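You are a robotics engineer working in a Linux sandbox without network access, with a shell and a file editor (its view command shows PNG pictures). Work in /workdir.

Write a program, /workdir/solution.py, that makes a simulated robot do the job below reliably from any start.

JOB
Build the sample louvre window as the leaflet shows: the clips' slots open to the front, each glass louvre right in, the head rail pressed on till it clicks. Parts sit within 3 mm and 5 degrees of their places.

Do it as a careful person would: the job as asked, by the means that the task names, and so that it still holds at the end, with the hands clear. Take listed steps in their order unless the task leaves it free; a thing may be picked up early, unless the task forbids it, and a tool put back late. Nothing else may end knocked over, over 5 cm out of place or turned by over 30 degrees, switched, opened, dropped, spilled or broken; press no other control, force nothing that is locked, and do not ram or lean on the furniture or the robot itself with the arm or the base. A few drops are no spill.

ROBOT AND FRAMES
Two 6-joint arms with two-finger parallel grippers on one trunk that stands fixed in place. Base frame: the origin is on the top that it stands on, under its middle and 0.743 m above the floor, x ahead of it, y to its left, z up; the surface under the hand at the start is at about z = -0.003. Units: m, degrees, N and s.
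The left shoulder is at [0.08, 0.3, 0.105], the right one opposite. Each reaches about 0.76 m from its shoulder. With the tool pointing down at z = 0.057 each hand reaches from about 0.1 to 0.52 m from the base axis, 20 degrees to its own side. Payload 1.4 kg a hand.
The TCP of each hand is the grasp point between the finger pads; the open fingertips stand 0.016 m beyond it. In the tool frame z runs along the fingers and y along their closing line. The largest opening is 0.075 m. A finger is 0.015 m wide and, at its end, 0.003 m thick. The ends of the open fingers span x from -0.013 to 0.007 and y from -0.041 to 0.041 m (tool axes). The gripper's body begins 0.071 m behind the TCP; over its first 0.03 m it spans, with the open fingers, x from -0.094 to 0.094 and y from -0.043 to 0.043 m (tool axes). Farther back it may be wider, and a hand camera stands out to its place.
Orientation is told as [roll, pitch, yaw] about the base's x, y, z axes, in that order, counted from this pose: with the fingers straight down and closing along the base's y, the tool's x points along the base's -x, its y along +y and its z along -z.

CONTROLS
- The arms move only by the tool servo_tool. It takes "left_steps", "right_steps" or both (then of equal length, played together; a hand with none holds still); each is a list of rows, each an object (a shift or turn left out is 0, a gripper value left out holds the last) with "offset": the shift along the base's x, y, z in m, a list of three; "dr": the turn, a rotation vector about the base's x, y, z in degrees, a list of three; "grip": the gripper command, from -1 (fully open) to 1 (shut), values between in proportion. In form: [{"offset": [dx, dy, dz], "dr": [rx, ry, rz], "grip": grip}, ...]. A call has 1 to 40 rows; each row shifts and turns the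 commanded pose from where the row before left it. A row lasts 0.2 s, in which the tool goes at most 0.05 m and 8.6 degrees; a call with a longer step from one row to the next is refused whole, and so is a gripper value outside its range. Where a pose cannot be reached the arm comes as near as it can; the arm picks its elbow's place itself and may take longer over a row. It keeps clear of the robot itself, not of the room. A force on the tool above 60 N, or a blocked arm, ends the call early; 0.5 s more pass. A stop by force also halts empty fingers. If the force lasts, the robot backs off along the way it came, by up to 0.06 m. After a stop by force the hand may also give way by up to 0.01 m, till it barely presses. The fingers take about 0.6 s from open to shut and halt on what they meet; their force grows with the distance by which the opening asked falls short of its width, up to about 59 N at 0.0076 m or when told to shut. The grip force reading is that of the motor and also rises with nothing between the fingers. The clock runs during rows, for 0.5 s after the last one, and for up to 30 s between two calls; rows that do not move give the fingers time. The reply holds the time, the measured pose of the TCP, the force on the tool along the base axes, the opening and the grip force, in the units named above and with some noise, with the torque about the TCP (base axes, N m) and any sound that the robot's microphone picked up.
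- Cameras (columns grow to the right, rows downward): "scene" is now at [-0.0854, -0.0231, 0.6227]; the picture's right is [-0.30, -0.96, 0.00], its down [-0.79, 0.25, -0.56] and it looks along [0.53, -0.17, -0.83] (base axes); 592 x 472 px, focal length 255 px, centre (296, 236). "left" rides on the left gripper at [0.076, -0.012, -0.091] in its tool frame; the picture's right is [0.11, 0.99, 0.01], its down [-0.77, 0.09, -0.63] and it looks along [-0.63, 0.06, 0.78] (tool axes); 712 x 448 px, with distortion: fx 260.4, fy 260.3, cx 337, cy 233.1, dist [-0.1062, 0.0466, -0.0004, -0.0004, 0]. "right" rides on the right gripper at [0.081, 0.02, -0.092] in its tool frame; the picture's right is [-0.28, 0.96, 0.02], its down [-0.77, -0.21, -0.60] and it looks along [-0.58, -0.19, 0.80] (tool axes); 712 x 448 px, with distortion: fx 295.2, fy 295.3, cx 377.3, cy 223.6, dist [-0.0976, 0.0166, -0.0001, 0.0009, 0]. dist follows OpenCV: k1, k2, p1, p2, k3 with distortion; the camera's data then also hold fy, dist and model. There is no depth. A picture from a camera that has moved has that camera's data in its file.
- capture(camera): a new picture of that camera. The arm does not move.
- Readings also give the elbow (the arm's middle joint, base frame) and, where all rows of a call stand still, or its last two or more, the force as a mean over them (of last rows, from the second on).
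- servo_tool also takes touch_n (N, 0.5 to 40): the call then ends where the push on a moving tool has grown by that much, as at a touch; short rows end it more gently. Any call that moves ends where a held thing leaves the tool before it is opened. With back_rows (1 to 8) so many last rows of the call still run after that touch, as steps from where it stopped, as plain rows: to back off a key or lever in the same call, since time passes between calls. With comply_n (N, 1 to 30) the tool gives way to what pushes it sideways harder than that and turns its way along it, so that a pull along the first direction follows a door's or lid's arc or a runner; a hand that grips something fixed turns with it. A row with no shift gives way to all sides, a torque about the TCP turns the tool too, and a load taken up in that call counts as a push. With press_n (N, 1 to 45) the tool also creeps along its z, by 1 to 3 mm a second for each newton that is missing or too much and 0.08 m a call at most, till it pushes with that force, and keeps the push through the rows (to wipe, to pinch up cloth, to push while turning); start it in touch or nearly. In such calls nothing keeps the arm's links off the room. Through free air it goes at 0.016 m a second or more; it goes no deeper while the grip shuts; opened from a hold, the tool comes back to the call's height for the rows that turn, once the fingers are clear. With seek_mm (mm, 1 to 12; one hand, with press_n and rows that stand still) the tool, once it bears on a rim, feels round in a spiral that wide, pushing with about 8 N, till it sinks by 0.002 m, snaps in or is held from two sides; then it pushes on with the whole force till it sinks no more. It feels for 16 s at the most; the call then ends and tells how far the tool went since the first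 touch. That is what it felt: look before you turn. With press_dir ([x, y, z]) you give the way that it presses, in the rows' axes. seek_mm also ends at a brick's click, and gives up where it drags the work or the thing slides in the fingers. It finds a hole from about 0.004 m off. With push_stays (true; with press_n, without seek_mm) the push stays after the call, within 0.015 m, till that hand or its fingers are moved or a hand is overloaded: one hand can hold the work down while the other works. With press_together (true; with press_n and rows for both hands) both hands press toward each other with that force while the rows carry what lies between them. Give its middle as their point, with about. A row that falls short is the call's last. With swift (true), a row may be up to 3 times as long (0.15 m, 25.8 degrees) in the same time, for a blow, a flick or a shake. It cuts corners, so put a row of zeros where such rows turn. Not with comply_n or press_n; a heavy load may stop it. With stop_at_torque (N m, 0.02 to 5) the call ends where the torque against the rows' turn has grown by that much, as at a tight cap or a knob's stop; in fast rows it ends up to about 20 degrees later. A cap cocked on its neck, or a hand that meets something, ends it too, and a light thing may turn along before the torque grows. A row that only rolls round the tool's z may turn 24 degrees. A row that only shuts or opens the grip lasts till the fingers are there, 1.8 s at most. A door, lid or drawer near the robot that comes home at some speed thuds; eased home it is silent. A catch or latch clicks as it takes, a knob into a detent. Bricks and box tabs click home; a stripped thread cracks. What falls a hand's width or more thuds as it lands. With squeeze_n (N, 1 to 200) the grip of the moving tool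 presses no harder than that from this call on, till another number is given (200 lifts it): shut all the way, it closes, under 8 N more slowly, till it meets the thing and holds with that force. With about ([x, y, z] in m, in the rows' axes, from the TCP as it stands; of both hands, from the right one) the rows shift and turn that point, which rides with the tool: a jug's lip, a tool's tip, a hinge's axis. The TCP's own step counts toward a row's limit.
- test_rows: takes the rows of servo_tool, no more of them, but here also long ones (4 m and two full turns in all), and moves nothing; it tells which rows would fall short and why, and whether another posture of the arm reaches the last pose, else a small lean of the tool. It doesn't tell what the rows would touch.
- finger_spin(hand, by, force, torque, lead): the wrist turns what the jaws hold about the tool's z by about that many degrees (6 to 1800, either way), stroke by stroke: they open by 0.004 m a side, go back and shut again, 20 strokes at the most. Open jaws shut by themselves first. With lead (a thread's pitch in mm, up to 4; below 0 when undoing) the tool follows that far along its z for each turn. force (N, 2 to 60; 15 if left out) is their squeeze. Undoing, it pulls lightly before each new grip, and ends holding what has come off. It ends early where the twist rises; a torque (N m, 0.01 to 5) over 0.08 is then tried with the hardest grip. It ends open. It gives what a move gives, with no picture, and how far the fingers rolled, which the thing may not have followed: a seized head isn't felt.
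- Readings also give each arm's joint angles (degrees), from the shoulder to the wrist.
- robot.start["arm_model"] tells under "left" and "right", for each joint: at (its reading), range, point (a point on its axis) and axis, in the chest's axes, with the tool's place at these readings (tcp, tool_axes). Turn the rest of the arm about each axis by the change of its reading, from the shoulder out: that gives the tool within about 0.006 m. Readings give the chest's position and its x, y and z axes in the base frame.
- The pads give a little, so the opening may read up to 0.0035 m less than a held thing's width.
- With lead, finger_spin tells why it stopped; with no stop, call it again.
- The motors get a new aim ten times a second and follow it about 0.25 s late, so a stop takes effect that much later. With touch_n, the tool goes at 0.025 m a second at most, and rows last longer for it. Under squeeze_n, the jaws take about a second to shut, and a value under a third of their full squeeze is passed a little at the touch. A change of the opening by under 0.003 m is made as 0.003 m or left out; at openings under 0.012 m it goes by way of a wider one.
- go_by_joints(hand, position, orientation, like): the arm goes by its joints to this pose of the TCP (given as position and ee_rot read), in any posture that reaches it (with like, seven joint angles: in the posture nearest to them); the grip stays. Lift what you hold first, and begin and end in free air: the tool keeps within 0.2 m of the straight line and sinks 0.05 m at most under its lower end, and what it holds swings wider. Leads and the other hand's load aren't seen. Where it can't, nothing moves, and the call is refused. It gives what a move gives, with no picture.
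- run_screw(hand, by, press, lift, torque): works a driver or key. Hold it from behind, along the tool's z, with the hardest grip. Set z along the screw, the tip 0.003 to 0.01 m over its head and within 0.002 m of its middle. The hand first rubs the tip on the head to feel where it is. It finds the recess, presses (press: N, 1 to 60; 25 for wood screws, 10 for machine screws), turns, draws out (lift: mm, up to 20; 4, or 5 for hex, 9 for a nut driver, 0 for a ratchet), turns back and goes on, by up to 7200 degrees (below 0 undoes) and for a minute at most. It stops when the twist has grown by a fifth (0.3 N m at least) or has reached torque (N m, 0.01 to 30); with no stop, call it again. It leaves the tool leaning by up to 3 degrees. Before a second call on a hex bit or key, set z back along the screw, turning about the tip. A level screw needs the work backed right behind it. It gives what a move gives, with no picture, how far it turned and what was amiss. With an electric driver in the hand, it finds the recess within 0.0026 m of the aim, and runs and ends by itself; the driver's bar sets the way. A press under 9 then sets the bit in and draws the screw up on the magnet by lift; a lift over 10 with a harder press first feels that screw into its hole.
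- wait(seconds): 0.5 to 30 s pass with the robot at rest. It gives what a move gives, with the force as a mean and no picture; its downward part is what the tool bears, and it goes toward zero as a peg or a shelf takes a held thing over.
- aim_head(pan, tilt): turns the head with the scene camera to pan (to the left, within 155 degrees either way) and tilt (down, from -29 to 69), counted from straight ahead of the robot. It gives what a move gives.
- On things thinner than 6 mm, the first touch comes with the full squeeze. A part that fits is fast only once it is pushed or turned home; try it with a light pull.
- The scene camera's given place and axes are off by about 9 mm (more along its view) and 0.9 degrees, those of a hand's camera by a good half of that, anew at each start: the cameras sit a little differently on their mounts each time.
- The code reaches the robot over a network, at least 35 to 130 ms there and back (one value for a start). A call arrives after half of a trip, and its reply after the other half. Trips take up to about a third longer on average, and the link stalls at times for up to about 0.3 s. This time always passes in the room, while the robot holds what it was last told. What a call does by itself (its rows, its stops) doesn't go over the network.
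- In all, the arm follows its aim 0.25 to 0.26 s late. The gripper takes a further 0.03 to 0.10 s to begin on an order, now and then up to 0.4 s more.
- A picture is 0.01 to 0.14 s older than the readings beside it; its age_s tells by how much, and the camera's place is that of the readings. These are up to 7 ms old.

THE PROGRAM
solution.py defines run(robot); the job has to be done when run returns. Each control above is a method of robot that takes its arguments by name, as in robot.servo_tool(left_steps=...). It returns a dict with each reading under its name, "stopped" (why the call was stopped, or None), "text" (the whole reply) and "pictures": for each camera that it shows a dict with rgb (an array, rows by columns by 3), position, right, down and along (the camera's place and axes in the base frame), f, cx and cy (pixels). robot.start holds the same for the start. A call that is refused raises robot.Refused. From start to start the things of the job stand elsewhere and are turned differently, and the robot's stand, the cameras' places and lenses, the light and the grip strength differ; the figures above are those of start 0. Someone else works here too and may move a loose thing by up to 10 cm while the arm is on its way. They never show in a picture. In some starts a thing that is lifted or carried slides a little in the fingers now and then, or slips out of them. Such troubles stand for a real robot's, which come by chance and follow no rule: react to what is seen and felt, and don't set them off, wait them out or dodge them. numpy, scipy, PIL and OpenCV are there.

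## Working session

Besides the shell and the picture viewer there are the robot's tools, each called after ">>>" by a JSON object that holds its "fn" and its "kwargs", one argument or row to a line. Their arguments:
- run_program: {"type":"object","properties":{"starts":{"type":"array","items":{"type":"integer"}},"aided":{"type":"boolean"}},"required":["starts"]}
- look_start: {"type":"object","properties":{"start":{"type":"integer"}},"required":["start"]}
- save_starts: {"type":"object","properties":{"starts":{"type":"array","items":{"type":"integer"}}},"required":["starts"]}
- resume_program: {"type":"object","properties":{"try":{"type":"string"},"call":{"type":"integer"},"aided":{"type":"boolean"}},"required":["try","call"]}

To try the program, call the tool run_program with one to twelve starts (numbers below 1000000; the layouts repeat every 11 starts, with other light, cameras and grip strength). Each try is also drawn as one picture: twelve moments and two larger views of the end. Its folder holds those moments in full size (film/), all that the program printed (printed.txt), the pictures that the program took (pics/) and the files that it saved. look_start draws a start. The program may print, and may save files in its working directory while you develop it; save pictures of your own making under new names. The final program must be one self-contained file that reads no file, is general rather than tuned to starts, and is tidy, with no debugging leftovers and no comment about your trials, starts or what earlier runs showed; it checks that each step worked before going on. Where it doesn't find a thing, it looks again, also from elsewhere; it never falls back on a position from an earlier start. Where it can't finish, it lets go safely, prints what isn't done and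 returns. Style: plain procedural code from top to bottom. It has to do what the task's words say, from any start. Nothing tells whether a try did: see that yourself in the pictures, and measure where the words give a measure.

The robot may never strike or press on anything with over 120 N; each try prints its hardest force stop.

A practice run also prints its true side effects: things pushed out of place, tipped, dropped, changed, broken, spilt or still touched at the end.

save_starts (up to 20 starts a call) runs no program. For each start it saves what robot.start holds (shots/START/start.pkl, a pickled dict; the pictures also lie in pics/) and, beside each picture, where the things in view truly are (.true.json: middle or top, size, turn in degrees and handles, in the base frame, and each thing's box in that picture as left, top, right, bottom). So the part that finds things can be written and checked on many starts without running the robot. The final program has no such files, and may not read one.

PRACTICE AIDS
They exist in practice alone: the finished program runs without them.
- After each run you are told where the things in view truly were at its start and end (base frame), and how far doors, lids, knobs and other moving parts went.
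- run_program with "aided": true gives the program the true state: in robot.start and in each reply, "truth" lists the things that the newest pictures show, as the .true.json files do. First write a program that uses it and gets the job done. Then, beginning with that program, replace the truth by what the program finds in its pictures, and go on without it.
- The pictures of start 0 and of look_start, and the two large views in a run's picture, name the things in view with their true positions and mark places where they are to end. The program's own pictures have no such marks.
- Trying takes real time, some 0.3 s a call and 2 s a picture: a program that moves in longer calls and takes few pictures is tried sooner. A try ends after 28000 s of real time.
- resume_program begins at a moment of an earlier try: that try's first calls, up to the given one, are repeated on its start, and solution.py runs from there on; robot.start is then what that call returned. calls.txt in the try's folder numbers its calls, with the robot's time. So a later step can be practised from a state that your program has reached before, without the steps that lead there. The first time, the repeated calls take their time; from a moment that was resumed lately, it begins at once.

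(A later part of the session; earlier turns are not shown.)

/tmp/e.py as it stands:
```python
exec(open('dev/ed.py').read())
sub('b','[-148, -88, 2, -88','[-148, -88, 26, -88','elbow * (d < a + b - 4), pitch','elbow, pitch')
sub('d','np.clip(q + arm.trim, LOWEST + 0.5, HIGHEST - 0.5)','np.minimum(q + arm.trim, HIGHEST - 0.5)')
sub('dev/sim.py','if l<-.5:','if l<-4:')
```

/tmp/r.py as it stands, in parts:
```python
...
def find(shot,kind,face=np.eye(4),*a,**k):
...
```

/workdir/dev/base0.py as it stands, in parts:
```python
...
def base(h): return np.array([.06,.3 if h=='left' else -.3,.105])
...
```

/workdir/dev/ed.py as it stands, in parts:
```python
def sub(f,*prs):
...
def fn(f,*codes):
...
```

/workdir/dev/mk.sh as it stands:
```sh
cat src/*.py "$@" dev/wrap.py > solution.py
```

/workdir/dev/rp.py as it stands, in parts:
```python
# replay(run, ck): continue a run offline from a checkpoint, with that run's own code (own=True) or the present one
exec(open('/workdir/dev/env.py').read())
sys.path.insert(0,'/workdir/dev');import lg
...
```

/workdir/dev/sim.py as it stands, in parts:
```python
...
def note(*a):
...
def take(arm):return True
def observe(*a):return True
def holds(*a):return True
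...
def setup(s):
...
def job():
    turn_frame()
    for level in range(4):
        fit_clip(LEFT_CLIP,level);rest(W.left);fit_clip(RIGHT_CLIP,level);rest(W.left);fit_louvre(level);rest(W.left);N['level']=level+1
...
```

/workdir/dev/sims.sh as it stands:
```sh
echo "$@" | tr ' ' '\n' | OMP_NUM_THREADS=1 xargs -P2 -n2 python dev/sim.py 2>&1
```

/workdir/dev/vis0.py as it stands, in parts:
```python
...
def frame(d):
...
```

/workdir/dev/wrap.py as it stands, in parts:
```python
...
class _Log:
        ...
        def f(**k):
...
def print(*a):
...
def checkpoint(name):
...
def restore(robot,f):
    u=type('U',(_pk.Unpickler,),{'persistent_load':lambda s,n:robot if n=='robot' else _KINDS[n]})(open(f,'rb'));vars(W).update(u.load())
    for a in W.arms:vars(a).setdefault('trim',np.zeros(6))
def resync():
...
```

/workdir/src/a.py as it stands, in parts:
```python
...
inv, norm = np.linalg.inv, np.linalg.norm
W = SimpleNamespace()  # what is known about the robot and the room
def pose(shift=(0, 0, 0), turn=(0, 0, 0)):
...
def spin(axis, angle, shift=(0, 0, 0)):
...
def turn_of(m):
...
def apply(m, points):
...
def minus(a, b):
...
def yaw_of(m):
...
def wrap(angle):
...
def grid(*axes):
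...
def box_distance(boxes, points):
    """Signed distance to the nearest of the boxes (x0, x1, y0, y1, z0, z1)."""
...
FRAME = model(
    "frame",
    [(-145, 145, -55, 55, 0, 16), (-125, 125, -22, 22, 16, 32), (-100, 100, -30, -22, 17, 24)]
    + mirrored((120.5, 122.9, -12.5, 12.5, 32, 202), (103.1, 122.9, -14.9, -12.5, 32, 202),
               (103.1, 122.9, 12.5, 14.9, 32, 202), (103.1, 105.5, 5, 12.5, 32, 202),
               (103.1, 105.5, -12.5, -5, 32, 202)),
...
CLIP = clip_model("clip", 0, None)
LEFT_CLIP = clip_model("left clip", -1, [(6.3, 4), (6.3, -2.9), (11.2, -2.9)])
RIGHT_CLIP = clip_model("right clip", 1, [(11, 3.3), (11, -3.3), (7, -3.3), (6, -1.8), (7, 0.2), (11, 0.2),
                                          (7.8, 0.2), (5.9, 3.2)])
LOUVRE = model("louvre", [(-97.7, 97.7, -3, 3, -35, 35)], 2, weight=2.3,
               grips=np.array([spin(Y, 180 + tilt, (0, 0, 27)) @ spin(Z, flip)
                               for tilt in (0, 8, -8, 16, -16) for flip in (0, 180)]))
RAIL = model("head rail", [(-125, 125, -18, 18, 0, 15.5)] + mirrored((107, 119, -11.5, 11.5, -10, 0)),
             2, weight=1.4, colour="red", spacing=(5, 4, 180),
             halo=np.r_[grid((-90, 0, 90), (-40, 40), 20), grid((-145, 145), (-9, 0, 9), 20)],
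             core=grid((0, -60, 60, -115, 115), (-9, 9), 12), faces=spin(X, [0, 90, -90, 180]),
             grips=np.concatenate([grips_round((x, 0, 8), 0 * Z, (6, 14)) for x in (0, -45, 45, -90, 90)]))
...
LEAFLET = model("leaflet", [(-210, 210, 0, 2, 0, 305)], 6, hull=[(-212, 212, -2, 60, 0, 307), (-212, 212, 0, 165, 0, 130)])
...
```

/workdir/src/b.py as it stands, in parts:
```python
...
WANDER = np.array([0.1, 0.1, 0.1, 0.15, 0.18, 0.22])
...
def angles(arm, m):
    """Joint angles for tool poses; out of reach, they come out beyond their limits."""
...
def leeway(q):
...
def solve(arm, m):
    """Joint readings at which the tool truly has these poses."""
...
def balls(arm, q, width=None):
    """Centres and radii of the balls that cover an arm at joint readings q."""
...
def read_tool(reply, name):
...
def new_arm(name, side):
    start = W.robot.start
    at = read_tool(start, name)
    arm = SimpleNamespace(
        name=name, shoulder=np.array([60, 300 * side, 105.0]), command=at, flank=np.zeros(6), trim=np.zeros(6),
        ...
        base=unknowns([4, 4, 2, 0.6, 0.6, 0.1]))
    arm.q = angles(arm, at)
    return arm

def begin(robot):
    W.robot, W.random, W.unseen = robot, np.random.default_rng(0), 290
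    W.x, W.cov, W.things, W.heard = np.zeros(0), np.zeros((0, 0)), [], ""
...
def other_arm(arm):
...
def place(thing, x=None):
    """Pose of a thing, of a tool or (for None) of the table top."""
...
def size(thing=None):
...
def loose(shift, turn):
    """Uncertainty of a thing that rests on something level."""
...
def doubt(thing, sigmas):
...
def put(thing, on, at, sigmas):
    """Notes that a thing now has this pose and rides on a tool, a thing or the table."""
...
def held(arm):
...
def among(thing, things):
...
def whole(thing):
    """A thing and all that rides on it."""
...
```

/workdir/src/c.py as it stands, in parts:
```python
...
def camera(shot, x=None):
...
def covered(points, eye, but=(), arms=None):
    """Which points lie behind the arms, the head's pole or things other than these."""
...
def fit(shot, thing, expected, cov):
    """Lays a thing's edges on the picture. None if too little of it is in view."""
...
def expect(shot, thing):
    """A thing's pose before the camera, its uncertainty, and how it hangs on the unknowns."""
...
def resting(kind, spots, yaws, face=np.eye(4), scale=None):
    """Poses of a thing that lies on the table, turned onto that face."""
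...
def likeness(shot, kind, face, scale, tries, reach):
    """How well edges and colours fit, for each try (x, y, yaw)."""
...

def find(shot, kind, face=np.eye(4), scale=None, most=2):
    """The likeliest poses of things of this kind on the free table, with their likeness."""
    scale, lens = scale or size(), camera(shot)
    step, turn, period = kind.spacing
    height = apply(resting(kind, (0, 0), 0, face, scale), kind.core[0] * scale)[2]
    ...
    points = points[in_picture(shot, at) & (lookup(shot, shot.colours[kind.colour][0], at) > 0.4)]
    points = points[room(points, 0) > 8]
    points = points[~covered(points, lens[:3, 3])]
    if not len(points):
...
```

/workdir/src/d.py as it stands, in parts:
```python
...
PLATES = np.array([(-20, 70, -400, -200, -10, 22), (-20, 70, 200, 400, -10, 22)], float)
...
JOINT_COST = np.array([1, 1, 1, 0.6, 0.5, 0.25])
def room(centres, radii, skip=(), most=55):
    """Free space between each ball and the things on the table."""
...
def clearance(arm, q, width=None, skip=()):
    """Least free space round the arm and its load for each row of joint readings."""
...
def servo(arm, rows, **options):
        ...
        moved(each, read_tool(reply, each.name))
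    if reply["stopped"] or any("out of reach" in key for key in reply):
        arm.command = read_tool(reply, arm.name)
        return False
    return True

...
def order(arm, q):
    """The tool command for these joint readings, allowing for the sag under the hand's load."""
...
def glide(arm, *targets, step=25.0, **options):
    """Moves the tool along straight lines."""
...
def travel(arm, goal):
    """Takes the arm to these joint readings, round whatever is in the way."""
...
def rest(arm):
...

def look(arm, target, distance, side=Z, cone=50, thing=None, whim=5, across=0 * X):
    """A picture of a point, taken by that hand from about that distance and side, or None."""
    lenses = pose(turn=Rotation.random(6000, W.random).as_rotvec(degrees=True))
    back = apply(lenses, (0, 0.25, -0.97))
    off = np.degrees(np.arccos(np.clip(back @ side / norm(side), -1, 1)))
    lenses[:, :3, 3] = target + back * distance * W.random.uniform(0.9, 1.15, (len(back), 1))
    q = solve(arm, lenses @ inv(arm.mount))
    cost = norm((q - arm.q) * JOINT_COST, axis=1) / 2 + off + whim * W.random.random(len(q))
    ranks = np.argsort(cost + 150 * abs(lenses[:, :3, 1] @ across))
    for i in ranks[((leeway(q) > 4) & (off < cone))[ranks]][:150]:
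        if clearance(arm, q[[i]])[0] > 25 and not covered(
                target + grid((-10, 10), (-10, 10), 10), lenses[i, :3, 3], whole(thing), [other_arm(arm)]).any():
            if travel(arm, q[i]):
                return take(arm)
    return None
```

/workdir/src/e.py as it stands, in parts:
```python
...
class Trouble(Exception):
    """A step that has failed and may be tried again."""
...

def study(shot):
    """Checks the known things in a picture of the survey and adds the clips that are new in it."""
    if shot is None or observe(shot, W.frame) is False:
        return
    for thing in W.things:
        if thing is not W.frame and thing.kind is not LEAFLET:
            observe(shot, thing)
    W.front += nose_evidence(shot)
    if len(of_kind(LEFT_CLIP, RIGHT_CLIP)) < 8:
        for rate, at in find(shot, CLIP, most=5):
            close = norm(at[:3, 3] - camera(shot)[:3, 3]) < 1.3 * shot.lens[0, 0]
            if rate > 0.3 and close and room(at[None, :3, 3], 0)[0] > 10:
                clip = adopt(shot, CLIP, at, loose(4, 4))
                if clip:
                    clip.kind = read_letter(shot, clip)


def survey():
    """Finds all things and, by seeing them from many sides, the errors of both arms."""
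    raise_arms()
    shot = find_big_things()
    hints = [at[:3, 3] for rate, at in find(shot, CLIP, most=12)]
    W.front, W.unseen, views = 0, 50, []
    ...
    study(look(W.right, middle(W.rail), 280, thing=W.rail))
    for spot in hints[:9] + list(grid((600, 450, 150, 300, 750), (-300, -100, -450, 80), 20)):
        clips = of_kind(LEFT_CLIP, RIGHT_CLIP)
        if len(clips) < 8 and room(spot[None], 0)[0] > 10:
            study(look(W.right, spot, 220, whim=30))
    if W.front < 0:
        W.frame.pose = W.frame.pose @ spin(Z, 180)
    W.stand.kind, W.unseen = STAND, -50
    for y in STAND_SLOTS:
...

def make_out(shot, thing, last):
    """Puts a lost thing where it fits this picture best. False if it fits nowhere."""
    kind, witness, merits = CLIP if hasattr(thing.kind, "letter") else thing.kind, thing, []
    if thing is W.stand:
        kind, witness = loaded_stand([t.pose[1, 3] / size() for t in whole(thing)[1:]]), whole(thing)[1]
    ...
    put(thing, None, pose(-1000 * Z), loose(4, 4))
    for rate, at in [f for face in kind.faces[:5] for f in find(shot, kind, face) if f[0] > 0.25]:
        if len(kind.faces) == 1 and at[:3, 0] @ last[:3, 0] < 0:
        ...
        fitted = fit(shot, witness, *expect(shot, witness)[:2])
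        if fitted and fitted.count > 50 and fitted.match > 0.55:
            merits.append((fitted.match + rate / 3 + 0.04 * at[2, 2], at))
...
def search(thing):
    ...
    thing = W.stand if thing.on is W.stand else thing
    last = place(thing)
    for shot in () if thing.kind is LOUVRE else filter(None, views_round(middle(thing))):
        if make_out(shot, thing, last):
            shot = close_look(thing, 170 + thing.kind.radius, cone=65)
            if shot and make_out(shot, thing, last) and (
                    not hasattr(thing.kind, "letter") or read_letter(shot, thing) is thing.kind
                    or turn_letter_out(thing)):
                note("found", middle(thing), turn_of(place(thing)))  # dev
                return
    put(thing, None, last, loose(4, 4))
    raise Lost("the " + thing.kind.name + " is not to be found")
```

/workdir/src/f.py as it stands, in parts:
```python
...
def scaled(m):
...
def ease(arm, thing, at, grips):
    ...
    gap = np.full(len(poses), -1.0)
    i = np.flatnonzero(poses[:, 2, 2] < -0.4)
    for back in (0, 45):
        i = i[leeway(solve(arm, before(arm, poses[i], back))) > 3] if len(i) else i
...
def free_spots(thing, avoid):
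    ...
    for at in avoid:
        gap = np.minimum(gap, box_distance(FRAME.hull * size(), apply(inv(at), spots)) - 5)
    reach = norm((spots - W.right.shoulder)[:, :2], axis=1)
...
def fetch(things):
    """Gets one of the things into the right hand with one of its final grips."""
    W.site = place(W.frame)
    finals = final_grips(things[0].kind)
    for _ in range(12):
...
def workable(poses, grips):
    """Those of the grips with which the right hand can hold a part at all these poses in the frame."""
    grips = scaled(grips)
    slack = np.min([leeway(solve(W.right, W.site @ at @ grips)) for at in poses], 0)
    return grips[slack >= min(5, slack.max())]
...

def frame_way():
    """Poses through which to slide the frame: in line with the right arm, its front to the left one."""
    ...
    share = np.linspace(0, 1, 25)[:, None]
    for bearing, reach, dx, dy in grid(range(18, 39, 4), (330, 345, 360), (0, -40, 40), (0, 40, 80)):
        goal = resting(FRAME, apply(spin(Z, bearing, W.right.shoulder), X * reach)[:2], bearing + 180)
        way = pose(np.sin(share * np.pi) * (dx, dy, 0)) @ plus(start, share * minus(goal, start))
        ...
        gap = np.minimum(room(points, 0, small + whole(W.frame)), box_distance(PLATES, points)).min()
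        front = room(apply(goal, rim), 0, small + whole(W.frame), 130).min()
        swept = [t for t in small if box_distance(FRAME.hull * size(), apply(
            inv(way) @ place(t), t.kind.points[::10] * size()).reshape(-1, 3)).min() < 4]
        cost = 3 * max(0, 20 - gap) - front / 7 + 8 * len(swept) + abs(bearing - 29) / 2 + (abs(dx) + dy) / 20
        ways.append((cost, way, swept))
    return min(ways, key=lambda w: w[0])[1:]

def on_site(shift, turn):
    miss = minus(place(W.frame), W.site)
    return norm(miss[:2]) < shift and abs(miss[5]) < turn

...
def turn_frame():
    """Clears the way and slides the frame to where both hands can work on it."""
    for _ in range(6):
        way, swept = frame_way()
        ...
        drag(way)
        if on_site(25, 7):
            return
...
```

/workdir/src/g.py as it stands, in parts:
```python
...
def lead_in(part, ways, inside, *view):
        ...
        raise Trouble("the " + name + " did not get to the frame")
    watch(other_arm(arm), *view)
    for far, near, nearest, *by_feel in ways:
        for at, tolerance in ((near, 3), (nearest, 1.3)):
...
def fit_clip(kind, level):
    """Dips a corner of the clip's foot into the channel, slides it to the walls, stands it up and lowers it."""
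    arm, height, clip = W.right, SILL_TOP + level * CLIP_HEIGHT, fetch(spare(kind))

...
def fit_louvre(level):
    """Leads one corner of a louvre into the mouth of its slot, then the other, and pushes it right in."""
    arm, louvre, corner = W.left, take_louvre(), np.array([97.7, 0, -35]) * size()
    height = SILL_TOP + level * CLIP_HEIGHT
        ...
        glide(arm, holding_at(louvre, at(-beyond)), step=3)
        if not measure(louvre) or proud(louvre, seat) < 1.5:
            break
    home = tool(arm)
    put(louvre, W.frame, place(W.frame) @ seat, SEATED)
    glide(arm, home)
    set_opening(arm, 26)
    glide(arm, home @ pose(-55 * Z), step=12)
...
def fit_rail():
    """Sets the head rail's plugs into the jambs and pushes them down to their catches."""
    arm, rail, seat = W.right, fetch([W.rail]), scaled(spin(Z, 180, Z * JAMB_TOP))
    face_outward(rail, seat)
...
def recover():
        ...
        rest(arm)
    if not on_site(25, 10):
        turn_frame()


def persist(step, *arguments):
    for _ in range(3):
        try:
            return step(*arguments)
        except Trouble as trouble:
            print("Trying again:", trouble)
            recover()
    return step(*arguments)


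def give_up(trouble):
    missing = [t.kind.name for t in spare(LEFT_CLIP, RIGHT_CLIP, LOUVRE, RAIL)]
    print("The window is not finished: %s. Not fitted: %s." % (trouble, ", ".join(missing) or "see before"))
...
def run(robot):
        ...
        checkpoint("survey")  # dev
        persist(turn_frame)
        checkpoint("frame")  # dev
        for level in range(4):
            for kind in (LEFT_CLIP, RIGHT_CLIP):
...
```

```bash
cd /workdir && cp -r src dev/src_036 && cat > /tmp/e1.py <<'E'
import sys;sys.path.insert(0,'/workdir/dev')
from ed import *
sub('b','''    at = read_tool(start, name)
    arm = SimpleNamespace(''','''    at, first = read_tool(start, name), len(W.x)
    arm = SimpleNamespace(''','''    arm.q = angles(arm, at)
    return arm''','''    arm.q, arm.bound, arm.index = angles(arm, at), None, np.arange(first, len(W.x))
    arm.sigmas = np.sqrt(W.cov[arm.index, arm.index])
    return arm''')
sub('d','''    if reply["stopped"] or any("out of reach" in key for key in reply):
        arm.command = read_tool(reply, arm.name)
        return False
''','''    if reply["stopped"] or any("out of reach" in key for key in reply):
        arm.command = read_tool(reply, arm.name) if reply["stopped"] else order(arm, arm.q)
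        return False
''')
fn('d','''
def look(arm, target, distance, side=Z, cone=50, thing=None, whim=5, across=0 * X):
    """A picture of a point, taken by that hand from about that distance and side, or None."""
    other, lenses = other_arm(arm), pose(turn=Rotation.random(6000, W.random).as_rotvec(degrees=True))
    back = apply(lenses, (0, 0.25, -0.97))
    off = np.degrees(np.arccos(np.clip(back @ side / norm(side), -1, 1)))
    lenses[:, :3, 3] = target + back * distance * W.random.uniform(0.9, 1.15, (len(back), 1))
    q = solve(arm, lenses @ inv(arm.mount))
    cost = norm((q - arm.q) * JOINT_COST, axis=1) / 2 + off + whim * W.random.random(len(q))
    ranks = np.argsort(cost + 150 * abs(lenses[:, :3, 1] @ across))
    coming, widths = balls(other, other.q if other.bound is None else other.bound)
    for i in ranks[((leeway(q) > 4) & (q[:, 1] > -25) & (off < cone))[ranks]][:150]:
        centres, radii = balls(arm, q[i])
        gap = min(clearance(arm, q[[i]])[0], (cdist(coming, centres) - radii - widths[:, None]).min())
        sight = target + grid((-10, 10), (-10, 10), 10), lenses[i, :3, 3]
        if gap > 25 and not covered(*sight, whole(thing), [other]).any() and travel(arm, q[i]):
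            return take(arm)
    return None
''')
sub('c','''def find(shot, kind, face=np.eye(4), scale=None, most=2):
    """The likeliest poses of things of this kind on the free table, with their likeness."""
    scale, lens = scale or size(), camera(shot)
''','''def find(shot, kind, face=np.eye(4), most=2, spot=0 * X, reach=np.inf):
    """The likeliest poses of things of this kind on the free table round a spot, with their likeness."""
    scale, lens = size(), camera(shot)
''','''    points = points[room(points, 0) > 8]
''','''    points = points[(norm(points - spot, axis=1) < reach) & (box_distance(PLATES, points) > 8)]
    points = points[room(points, 0) > 8]
''')
sub('e','''def study(shot):''','''def clips_missing():
    return min(len(of_kind(LEFT_CLIP)), len(of_kind(RIGHT_CLIP))) < 4


def sight_frame(shot):
    """Observes the frame from a hand. If it doesn't fit, the arm may be farther off than it was thought."""
    cov = W.cov.copy()
    for share in (0, 0.25, 0.6):
        doubt(shot.arm, share * shot.arm.sigmas)
        seen = observe(shot, W.frame)
        if seen is not False:
            return seen
    W.cov = cov
    return False


def study(shot):''')
fn('e','''
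def study(shot):
    """Checks the known things in a picture of the survey and adds the clips that are new in it."""
    if shot is None:
        return
    if sight_frame(shot):
        W.front += nose_evidence(shot)
    if W.front < 0:
        W.frame.pose, W.front = W.frame.pose @ spin(Z, 180), -W.front
    for thing in W.things:
        if thing is not W.frame and thing.kind is not LEAFLET:
            observe(shot, thing)
    for rate, at in find(shot, CLIP, most=5) if clips_missing() else ():
        close = norm(at[:3, 3] - camera(shot)[:3, 3]) < 1.3 * shot.lens[0, 0]
        if rate > 0.3 and room(at[None, :3, 3], 0)[0] > 10:
            clip = close and adopt(shot, CLIP, at, loose(4, 4))
            if clip:
                clip.kind = read_letter(shot, clip)
            elif rate > 0.45:
                W.hints.append(at[:3, 3])
''')
sub('e','''def survey():''','''def find_clips():
    """Looks closely at each hint of a clip, twice at most, and then all over the table."""
    spots, visited = list(grid((600, 450, 150, 300, 750, 60), (-300, -100, -450, 80, 200), 20)), np.zeros((0, 3))
    while clips_missing():
        if not spots or len(visited) > 70:
            raise Lost("not all of the clips were found")
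        spot = (W.hints or spots).pop(0)
        visits = (norm(visited - spot, axis=1) < 30).sum()
        if visits < 2 and room(spot[None], 0)[0] > 10:
            visited = np.r_[visited, [spot]]
            note("hint", spot)  # dev
            shots = (look(arm, spot, 220, whim=30) for arm in W.arms[::1 if visits and spot[1] > -100 else -1])
            shot = next(filter(None, shots), None)
            study(shot)
            if shot and shot.arm is W.left:
                rest(W.left)


def survey():''','''    hints = [at[:3, 3] for''','''    W.hints = [at[:3, 3] for''','''    for spot in hints[:9] + list(grid((600, 450, 150, 300, 750), (-300, -100, -450, 80), 20)):
        clips = of_kind(LEFT_CLIP, RIGHT_CLIP)
        if len(clips) < 8 and room(spot[None], 0)[0] > 10:
            study(look(W.right, spot, 220, whim=30))
    if W.front < 0:
        W.frame.pose = W.frame.pose @ spin(Z, 180)
''','''    find_clips()
''','''def make_out(shot, thing, last):
    """Puts a lost thing where it fits this picture best. False if it fits nowhere."""
    kind, witness, merits = CLIP if hasattr(thing.kind, "letter") else thing.kind, thing, []
''','''def make_out(shot, thing, last, reach):
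    """Puts a lost thing where it fits this picture best, within that reach. False if it fits nowhere."""
    kind, witness, spot, merits = CLIP if hasattr(thing.kind, "letter") else thing.kind, thing, middle(thing), []
''','''find(shot, kind, face) if f[0] > 0.25]''','''find(shot, kind, face, 3, spot, reach) if f[0] > 0.25]''',
'''fitted.count > 50''','''fitted.count > 40''',
'''    last = place(thing)
    for shot in () if thing.kind is LOUVRE else filter(None, views_round(middle(thing))):
        if make_out(shot, thing, last):
            shot = close_look(thing, 170 + thing.kind.radius, cone=65)
            if shot and make_out(shot, thing, last) and (
                    not hasattr(thing.kind, "letter") or read_letter(shot, thing) is thing.kind
                    or turn_letter_out(thing)):
                note("found", middle(thing), turn_of(place(thing)))  # dev
                return
    put(thing, None, last, loose(4, 4))
''','''    last, radius = place(thing), thing.kind.radius
    for i, shot in enumerate(() if thing.kind is LOUVRE else views_round(middle(thing))):
        if shot and make_out(shot, thing, last, radius + (110 if i < 7 else 1000)):
            shot = close_look(thing, 170 + radius, cone=65)
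            if shot and make_out(shot, thing, last, radius + 10) and (
                    not hasattr(thing.kind, "letter") or read_letter(shot, thing) is thing.kind
                    or turn_letter_out(thing)):
                note("found", middle(thing), turn_of(place(thing)))  # dev
                return
        put(thing, None, last, loose(4, 4))
''')
sub('f','''    i = np.flatnonzero(poses[:, 2, 2] < -0.4)
''','''    i = np.flatnonzero((poses[:, 2, 2] < -0.4) & among(held(arm), (None, thing)))
''','''    W.site = place(W.frame)
    finals''','''    finals''','''    grips = scaled(grips)
    slack = np.min([leeway(solve(W.right, W.site @ at @ grips)) for at in poses], 0)''','''    grips, site = scaled(grips), place(W.frame) if on_site(20, 10) else W.site
    slack = np.min([leeway(solve(W.right, site @ at @ grips)) for at in poses], 0)''',
'''    for bearing, reach, dx, dy in grid(range(18, 39, 4), (330, 345, 360), (0, -40, 40), (0, 40, 80)):
''','''    far = min(360, 730 - 380 * size())  # the hand has to reach over the farther jamb
    reaches = np.unique(np.maximum(far - np.array([0, 15, 30]), 305))
    for bearing, reach, dx, dy in grid(range(18, 39, 4), reaches, (0, -40, 40), (0, 40, 80)):
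''','''def on_site(shift, turn):
    miss = minus(place(W.frame), W.site)
''','''def on_site(shift, turn):
    miss = np.full(6, np.inf) if W.site is None else minus(place(W.frame), W.site)
''','''to where both hands can work on it."""
''','''to where both hands can work on it, unless it is there."""
    if on_site(20, 10):
        return
''','''        if on_site(25, 7):''','''        if on_site(15, 7):''')
sub('b','W.robot, W.random, W.unseen = robot, np.random.default_rng(0), 290','W.robot, W.random, W.unseen, W.site = robot, np.random.default_rng(0), 290, None')
sub('g','''    watch(other_arm(arm), *view)
''','''    arm.bound = solve(arm, holding_at(part, inside @ pose(-50 * Z)))
    watch(other_arm(arm), *view) or rest(other_arm(arm))
    arm.bound = None
''','''        if not measure(louvre) or proud(louvre, seat) < 1.5:
            break
''','''        if not measure(louvre) or proud(louvre, seat) < 1.5:
            break
    if holds(arm, louvre) and proud(louvre, seat) > 2.5:
        glide(arm, holding_at(louvre, at(78)), step=4)
        raise Trouble("the louvre does not go right in")
''','''    if not on_site(25, 10):
        turn_frame()
''','','''        persist(turn_frame)
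        checkpoint("frame")  # dev
''','''        persist(turn_frame)  # dev
        checkpoint("frame")  # dev
''','''    arm, height, clip = W.right, SILL''','''    turn_frame()
    arm, height, clip = W.right, SILL''','''    arm, louvre, corner = W.left,''','''    turn_frame()
    arm, louvre, corner = W.left,''','''    arm, rail, seat = W.right,''','''    turn_frame()
    arm, rail, seat = W.right,''')
fn('g','''
def persist(step, *arguments):
    for attempt in range(5):
        try:
            if attempt:
                recover()
            return step(*arguments)
        except Trouble as trouble:
            if attempt == 4:
                raise
            print("Trying again:", trouble)
''')
sub('dev/wrap.py',"    for a in W.arms:vars(a).setdefault('trim',np.zeros(6))","""    vars(W).setdefault('site',None)
    for a in W.arms:
        vars(a).setdefault('trim',np.zeros(6));a.bound=None
        if not hasattr(a,'index'):a.index=np.arange(a.offset[0],a.base[-1]+1);a.sigmas=np.r_[.8,.8,1,1.5,2,3,[.05]*6,[.07]*6,WANDER,4,4,4,.4,.4,.4,4,4,2,.6,.6,.1]""")
E
python3 /tmp/e1.py && sh dev/mk.sh dev/t0.py && cat dev/sim.py | head -60
```

```text
# ideal robot: planning only.  usage: sim.py layouts...   (>=100: random variation)
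exec(open('dev/env.py').read())
V=len(sys.argv)==2;FRICTION=FRICTION*0;LOUVRE.weight=RAIL.weight=0
def note(*a):
    if V and a[0] not in("nearest","dragged","picked",'grip','proud','seated') :print('  ',*a)
    N[a[0]]=N.get(a[0],0)+1
def take(arm):return True
def observe(*a):return True
def holds(*a):return True
def search(t):
    if t is W.rail:
        g=W.raked;e=apply(g[0],[(113*size(),0,0),(-113*size(),0,0)]);e=e if g[1]>0 else e[::-1];d=(place(t)-g[0])[:3,3]/.6
        for i in range(20):e[0]+=d/20;e[1]=e[0]+(e[1]-e[0])/norm(e[1]-e[0])*226*size()
        put(t,None,resting(RAIL,e.mean(0)[:2],np.degrees(np.arctan2(*(e[1]-e[0])[1::-1]))),loose(1,1))
_ap=approach
def approach(arm,t,g,o):W.raked=place(t),g[0,3];return _ap(arm,t,g,o)
_send=send
def set_opening(arm,width):W.robot.r[arm.name+'_width']=(width or 30)/1e3;_send(arm,[])
def send(arm,commands,still=1,**o):
    arm.trim=0*arm.trim
    if len(commands):
        l=leeway(angles(arm,np.array(commands))).min();N['rows']=N.get('rows',0)+len(commands)
        if l<-4:print('   LIMIT',round(l,1),[f.name for f in __import__('traceback').extract_stack()[1:-1]])
    W.heard+='click'
    return _send(arm,commands,still,**o)
def setup(s):
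    begin(Dry(s%11));tr=truth(s%11+22);tr=tr if len(tr)==15+1 else truth(s%11);rng=np.random.default_rng(s)
    f=[t for t in tr if 'frame' in t['name']][0];k=f['size'][0]/.29
    if s>=100:k=min(k*1.03,rng.uniform(.92,1.08))
    W.x[W.size]=np.log(k);W.x[W.table]=rng.uniform(-6,6);raise_arms();W.unseen=-50
    kinds=list(rng.permutation([LEFT_CLIP,RIGHT_CLIP]*4))
    for t in tr:
        kind={'louvre frame':FRAME,'left blade clip':LEFT_CLIP,'right blade clip':RIGHT_CLIP,'head rail':RAIL,'blade stand':STAND}.get(t['name']);p=np.array(t['centre'][:2])*1e3;yaw=t['yaw']+180*(kind is RIGHT_CLIP)
        if s>=100:
            if 'clip' in t['name']:kind=kinds.pop();yaw=rng.uniform(0,360)
            if kind is FRAME:yaw+=180*rng.integers(2)
            p+=rng.normal(0,3,2)
        if kind:new_thing(kind,None,resting(kind,p,yaw),loose(1,1))
        if t['name']=='leaflet':
            k=t['size'][0]/.421;l=new_thing(LEAFLET,None,place(None)@spin(Z,yaw,(*p,0))@spin(X,-30,(0,-95.5*k,0)),loose(1,1));l.size=unknowns([.02])[0];W.x[l.size]=np.log(k)
    W.frame,W.stand,W.rail=(of_kind(k)[0] for k in(FRAME,STAND,RAIL));W.front=1
    src=open('src/e.py').read();exec('if 1:\n'+src[src.index('    if W.front < 0'):].split('\n\n\n')[0],globals())
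def job():
    turn_frame()
    for level in range(4):
        fit_clip(LEFT_CLIP,level);rest(W.left);fit_clip(RIGHT_CLIP,level);rest(W.left);fit_louvre(level);rest(W.left);N['level']=level+1
    fit_rail()
if __name__=='__main__':
  for s in map(int,sys.argv[1:]):
    N={};t0=time.time();setup(s)
    try:job();r='ok'
    except Trouble as e:r=e
    print(s,r,{k:v for k,v in N.items() if k in('level','shift','drag','rake','rows')},round(time.time()-t0),'s',flush=True)
```

```bash
cd /workdir && cat > /tmp/e1.py <<'E'
import sys;sys.path.insert(0,'/workdir/dev')
from ed import *
fn('e','''
def sight_frame(shot):
    """Observes the frame from a hand. If it fits better elsewhere, the arm is farther off than it was thought."""
    seen, cov = observe(shot, W.frame), W.cov.copy()
    for share in (0.25, 0.6) if seen is False else ():
        doubt(shot.arm, share * shot.arm.sigmas)
        fitted = fit(shot, W.frame, *expect(shot, W.frame)[:2])
        if fitted and fitted.match > 0.52 and fitted.count > 200 and observe(shot, W.frame):
            return True
    W.cov = cov
    return seen
''')
sub('dev/sim.py',"src.index('    if W.front < 0')","src.index('    W.stand.kind, W.unseen')")
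E
python3 /tmp/e1.py && sh dev/mk.sh dev/t0.py && sh dev/sims.sh 0 1 2 3 4 5 6 7 8 9 10 103 104 107
```

```text
2 ok {'rows': 2216, 'drag': 1, 'shift': 5, 'level': 4} 14 s
   LIMIT -4.3 ['job', 'fit_rail', 'fetch', 'pick', 'approach', 'approach', 'glide', 'follow']
0 ok {'rows': 2284, 'drag': 1, 'level': 4, 'shift': 5} 15 s
1 ok {'rows': 2413, 'drag': 1, 'level': 4, 'shift': 6, 'rake': 1} 25 s
3 can't get hold of a head rail {'rows': 2556, 'shift': 9, 'drag': 2, 'level': 4} 46 s
4 ok {'rows': 2363, 'drag': 1, 'level': 4, 'shift': 6, 'rake': 1} 20 s
6 ok {'rows': 2199, 'drag': 1, 'level': 4, 'shift': 3, 'rake': 1} 12 s
5 ok {'rows': 2507, 'drag': 1, 'shift': 8, 'level': 4} 22 s
7 ok {'rows': 2376, 'shift': 8, 'drag': 1, 'level': 4} 19 s
8 ok {'rows': 2373, 'drag': 1, 'level': 4, 'shift': 6, 'rake': 1} 16 s
10 ok {'rows': 2847, 'shift': 12, 'drag': 2, 'level': 4, 'rake': 2} 32 s
9 ok {'rows': 2418, 'shift': 6, 'drag': 1, 'level': 4, 'rake': 1} 28 s
103 ok {'rows': 2257, 'shift': 4, 'drag': 2, 'level': 4, 'rake': 1} 17 s
104 ok {'rows': 2418, 'drag': 2, 'shift': 7, 'level': 4} 22 s
107 ok {'rows': 2345, 'drag': 1, 'shift': 6, 'level': 4, 'rake': 1} 17 s
```

```bash
cd /workdir && cat > /tmp/r2.py <<'E'
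import sys;sys.argv=['x','3'];__name__='x'
exec(open('dev/sim.py').read())
N={};setup(3)
try:job()
except Trouble as e:print(e)
print(place(W.frame)[:3,3],yaw_of(place(W.frame)),place(W.rail)[:3,3],yaw_of(place(W.rail)),size())
t=W.rail
g=scaled(t.kind.grips)
print([ease(a,t,place(t),g).max() for a in W.arms],len(final_grips(RAIL)))
print(np.array(free_spots(t,())).tolist())
E
python3 /tmp/r2.py | tail -12 | cut -c1-220
```

```text
   drag 25
   shift left clip 110 right [115.   -90.    12.61] [120. 140.] -80.00000000000003
   shift right clip 116 right [225.   -51.    12.61] [280. -40.] 59.99999999999999
   shift left clip 122 right [166.    38.    12.61] [160.  40.] -100.0
   shift right clip 104 right [ 603.   -192.     12.61] [ 500. -280.] 100.0
   shift left clip 86 right [ 679.   -245.     12.61] [ 500. -280.] 19.999999999999996
   shift left clip 86 right [ 500.   -280.     12.61] [ 500. -280.] 180.0
   shift right clip 92 right [ 696.   -390.     12.61] [ 500. -300.] -100.0
can't get hold of a head rail
[ 343.19 -186.68   -8.97] -158.02692504250393 [ 743.   -197.      1.82] 145.0 1.0793103448275863
[np.float64(-1.0), np.float64(-1.0)] 6
[[120.0, -20.0], [620.0, -280.0], [180.0, -40.0], [560.0, -300.0], [120.0, 60.0], [500.0, -280.0], [260.0, -40.0], [620.0, -80.0], [620.0, -200.0], [440.0, -300.0]]
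```

```bash
cd /workdir && cat > /tmp/r2.py <<'E'
import sys;sys.argv=['x','3','3'];__name__='x'
exec(open('dev/sim.py').read())
for s in range(11):
    N={};setup(s)
    way,sw=frame_way();d=way[-1][:2,3]-W.right.shoulder[:2]
    def br(t):d=middle(t)[:2]-W.right.shoulder[:2];return int(norm(d)),int(np.degrees(np.arctan2(d[1],d[0])))
    o=[]
    f0=place(W.frame);st=br(W.frame),br(W.stand),br(W.rail)
    W.things=[t for t in W.things if not hasattr(t.kind,'letter')]
    for b in range(18,39,4):
        W.site=resting(FRAME, apply(spin(Z, b, W.right.shoulder), X * norm(d))[:2], b + 180);put(W.frame,None,W.site,loose(1,1))
        w=plan_rake(W.rail,False) if br(W.rail)[0]>460 else None
        o.append((int(max(ease(a,W.rail,place(W.rail),scaled(RAIL.grips)).max() for a in W.arms)),0 if w is None else len(w)))
    print(s,round(size(),2),'site',round(norm(d)),round(yaw_of(way[-1])+180),'frame/stand/rail',*st,o)
E
python3 /tmp/r2.py | tail -12 | cut -c1-220
```

```text
0 0.96 site 345 22 frame/stand/rail (294, 27) (451, 59) (546, -3) [(3, 14), (5, 14), (11, 14), (12, 14), (12, 14), (12, 14)]
1 0.93 site 330 30 frame/stand/rail (301, 16) (485, 72) (693, 12) [(-1, 14), (-1, 14), (-1, 14), (-1, 14), (-1, 14), (-1, 14)]
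2 0.92 site 330 30 frame/stand/rail (319, 38) (518, 67) (611, 16) [(8, 14), (8, 14), (8, 14), (8, 14), (8, 14), (8, 14)]
3 1.08 site 320 18 frame/stand/rail (448, 19) (504, 56) (690, 8) [(-1, 4), (-1, 14), (-1, 14), (-1, 14), (-1, 14), (-1, 14)]
4 1.06 site 305 30 frame/stand/rail (401, 24) (528, 65) (601, -1) [(-1, 14), (-1, 14), (-1, 14), (-1, 14), (-1, 14), (-1, 14)]
5 0.93 site 330 30 frame/stand/rail (317, 28) (525, 63) (664, 20) [(8, 14), (8, 14), (8, 8), (8, 3), (8, 14), (8, 14)]
6 0.98 site 329 30 frame/stand/rail (340, 21) (525, 64) (603, 0) [(-1, 14), (-1, 14), (-1, 14), (-1, 14), (-1, 14), (-1, 14)]
7 1.08 site 321 34 frame/stand/rail (418, 23) (518, 66) (664, 12) [(-1, 3), (-1, 12), (-1, 14), (6, 14), (12, 14), (12, 14)]
8 0.95 site 330 30 frame/stand/rail (451, 36) (517, 72) (659, 8) [(-1, 14), (-1, 14), (-1, 14), (-1, 14), (-1, 14), (-1, 14)]
9 0.92 site 360 38 frame/stand/rail (374, 25) (520, 69) (684, 17) [(2, 14), (2, 14), (1, 5), (2, 4), (2, 14), (0, 14)]
10 1.03 site 310 26 frame/stand/rail (401, 24) (536, 57) (706, 12) [(-1, 12), (-1, 13), (-1, 14), (-1, 14), (-1, 14), (-1, 14)]
```

```bash
cd /workdir && ls runs/036_start58/film | head -20; ls runs/036_start58/pics | head -5
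```

```text
00_0s.png
01_19s.png
02_54s.png
03_88s.png
04_124s.png
05_167s.png
06_203s.png
07_257s.png
08_309s.png
09_387s.png
10_466s.png
11_567s.png
000_left.json
000_left.png
000_right.json
000_right.png
000_scene.json
```

```bash
cd /workdir && cat > /tmp/e1.py <<'E'
import sys;sys.path.insert(0,'/workdir/dev')
from ed import *
sub('f','''        cost = 3 * max(0, 20 - gap) - front / 7 + 8 * len(swept) + abs(bearing - 29) / 2 + (abs(dx) + dy) / 20
''','''        cost = 3 * max(0, 20 - gap) - front / 7 + 8 * len(swept) + (bearing - 31) ** 2 / 5 + (abs(dx) + dy) / 20
''','small + whole(W.frame), 130)','small + whole(W.frame), 110)')
E
python3 /tmp/e1.py && sh dev/sims.sh 0 1 2 3 4 5 6 7 8 9 10 102 113 124 109 120 106 117 108 119
```

```text
2 ok {'rows': 2216, 'drag': 1, 'shift': 5, 'level': 4} 16 s
   LIMIT -4.3 ['job', 'fit_rail', 'fetch', 'pick', 'approach', 'approach', 'glide', 'follow']
0 ok {'rows': 2283, 'drag': 1, 'level': 4, 'shift': 5} 17 s
1 ok {'rows': 2413, 'drag': 1, 'level': 4, 'shift': 6, 'rake': 1} 28 s
3 ok {'rows': 2699, 'shift': 9, 'drag': 2, 'level': 4, 'rake': 1} 40 s
4 ok {'rows': 2363, 'drag': 1, 'level': 4, 'shift': 6, 'rake': 1} 21 s
6 ok {'rows': 2199, 'drag': 1, 'level': 4, 'shift': 3, 'rake': 1} 12 s
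7 ok {'rows': 2376, 'shift': 8, 'drag': 1, 'level': 4} 18 s
5 ok {'rows': 2507, 'drag': 1, 'shift': 8, 'level': 4} 22 s
8 ok {'rows': 2373, 'drag': 1, 'level': 4, 'shift': 6, 'rake': 1} 16 s
10 ok {'rows': 2883, 'shift': 13, 'drag': 2, 'level': 4, 'rake': 2} 34 s
9 ok {'rows': 2260, 'shift': 5, 'drag': 1, 'level': 4, 'rake': 1} 22 s
102 ok {'rows': 2414, 'shift': 5, 'drag': 2, 'level': 4, 'rake': 1} 16 s
113 ok {'rows': 2349, 'shift': 4, 'drag': 2, 'level': 4, 'rake': 1} 16 s
124 can't get hold of a left clip {'rows': 1678, 'drag': 1, 'shift': 4, 'level': 3} 12 s
109 ok {'rows': 2630, 'shift': 9, 'drag': 1, 'level': 4, 'rake': 1} 26 s
106 ok {'rows': 2443, 'shift': 9, 'drag': 1, 'level': 4} 16 s
117 ok {'rows': 2518, 'shift': 8, 'drag': 2, 'level': 4} 19 s
120 ok {'rows': 2550, 'drag': 1, 'level': 4, 'shift': 10, 'rake': 1} 27 s
108 ok {'rows': 2391, 'shift': 6, 'drag': 1, 'level': 4, 'rake': 1} 27 s
119 ok {'rows': 2216, 'shift': 3, 'drag': 1, 'level': 4, 'rake': 3} 24 s
```

```bash
cd /workdir && cat > /tmp/r2.py <<'E'
import sys;sys.argv=['x','3'];__name__='x'
exec(open('dev/sim.py').read())
N={};setup(124)
try:job()
except Trouble as e:print(e)
def br(t):d=middle(t)[:2]-W.right.shoulder[:2];return int(norm(d)),int(np.degrees(np.arctan2(d[1],d[0])))
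print(size())
for t in W.things:
  if t.on is None:print(t.kind.name,middle(t),br(t),round(yaw_of(place(t))))
t=spare(LEFT_CLIP)[0]
g=scaled(t.kind.grips)
print([ease(a,t,place(t),g).max() for a in W.arms],plan_rake(t,True) is None,plan_rake(t,False) is None)
E
python3 /tmp/r2.py | tail -9 | cut -c1-220
```

```text
can't get hold of a left clip
1.0456404982462268
frame [ 358.43 -153.51  105.04] (332, 26) -154
right clip [ 679.72 -250.75   20.34] (621, 4) 119
left clip [364.42 -40.18  20.34] (400, 40) 19
head rail [ 745.23 -197.65   12.76] (692, 8) 145
stand [336.14 122.09  13.02] (504, 56) 149
leaflet [ 537.82 -492.32  122.56] (515, -21) 156
[np.float64(-1.0), np.float64(-1.0)] True False
```

```bash
cd /workdir && cat > /tmp/e1.py <<'E'
import sys;sys.path.insert(0,'/workdir/dev')
from ed import *
sub('f','''        swept = [t for t in small if box_distance(FRAME.hull * size(), apply(
            inv(way) @ place(t), t.kind.points[::10] * size()).reshape(-1, 3)).min() < 4]
''','''        swept = [t for t in small if off_frame(t, way) < 4 or off_frame(t, goal) < 35]
''','''def frame_way():''','''def off_frame(thing, poses):
    """Least distance of a thing from the frame at these poses."""
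    points = apply(inv(poses) @ place(thing), thing.kind.points[::10] * size())
    return box_distance(FRAME.hull * size(), points.reshape(-1, 3)).min()


def frame_way():''','apply(inv(at), spots)) - 5)','apply(inv(at), spots)) - 25)')
E
python3 /tmp/e1.py && sh dev/sims.sh 0 1 2 3 4 5 6 7 8 9 10 124 135 146 131 142 128 139 130 141 | cut -c1-100
```

```text
2 ok {'rows': 2216, 'drag': 1, 'shift': 5, 'level': 4} 13 s
   LIMIT -4.3 ['job', 'fit_rail', 'fetch', 'pick', 'approach', 'approach', 'glide', 'follow']
0 ok {'rows': 2283, 'drag': 1, 'level': 4, 'shift': 5} 14 s
1 ok {'rows': 2435, 'shift': 7, 'drag': 1, 'level': 4, 'rake': 1} 24 s
3 ok {'rows': 2726, 'shift': 9, 'drag': 2, 'level': 4, 'rake': 1} 40 s
4 ok {'rows': 2376, 'drag': 1, 'shift': 7, 'level': 4, 'rake': 1} 20 s
6 ok {'rows': 2216, 'shift': 3, 'drag': 1, 'level': 4, 'rake': 1} 12 s
5 ok {'rows': 2507, 'drag': 1, 'shift': 8, 'level': 4} 21 s
7 ok {'rows': 2376, 'shift': 8, 'drag': 1, 'level': 4} 17 s
8 ok {'rows': 2374, 'drag': 1, 'level': 4, 'shift': 6, 'rake': 1} 16 s
10 ok {'rows': 2883, 'shift': 13, 'drag': 2, 'level': 4, 'rake': 2} 32 s
9 ok {'rows': 2308, 'shift': 5, 'drag': 1, 'level': 4, 'rake': 1} 20 s
135 ok {'rows': 2450, 'shift': 6, 'drag': 1, 'level': 4, 'rake': 2} 18 s
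124 ok {'rows': 2415, 'shift': 6, 'drag': 1, 'level': 4, 'rake': 1} 24 s
146 ok {'rows': 2439, 'shift': 6, 'drag': 1, 'level': 4, 'rake': 1} 25 s
131 ok {'rows': 2515, 'shift': 6, 'drag': 2, 'level': 4, 'rake': 1} 23 s
128 ok {'rows': 2312, 'shift': 7, 'drag': 1, 'level': 4} 16 s
142 ok {'rows': 2618, 'shift': 9, 'drag': 2, 'level': 4, 'rake': 1} 28 s
139 ok {'rows': 2426, 'shift': 6, 'drag': 2, 'level': 4} 16 s
130 ok {'rows': 2483, 'shift': 8, 'drag': 1, 'level': 4, 'rake': 2} 20 s
141 ok {'rows': 2563, 'shift': 9, 'drag': 1, 'level': 4, 'rake': 2} 21 s
```

```bash
cd /workdir && sh dev/mk.sh dev/t0.py && python3 -c "import ast;ast.parse(open('solution.py').read())"
```

```text
(no output)
```

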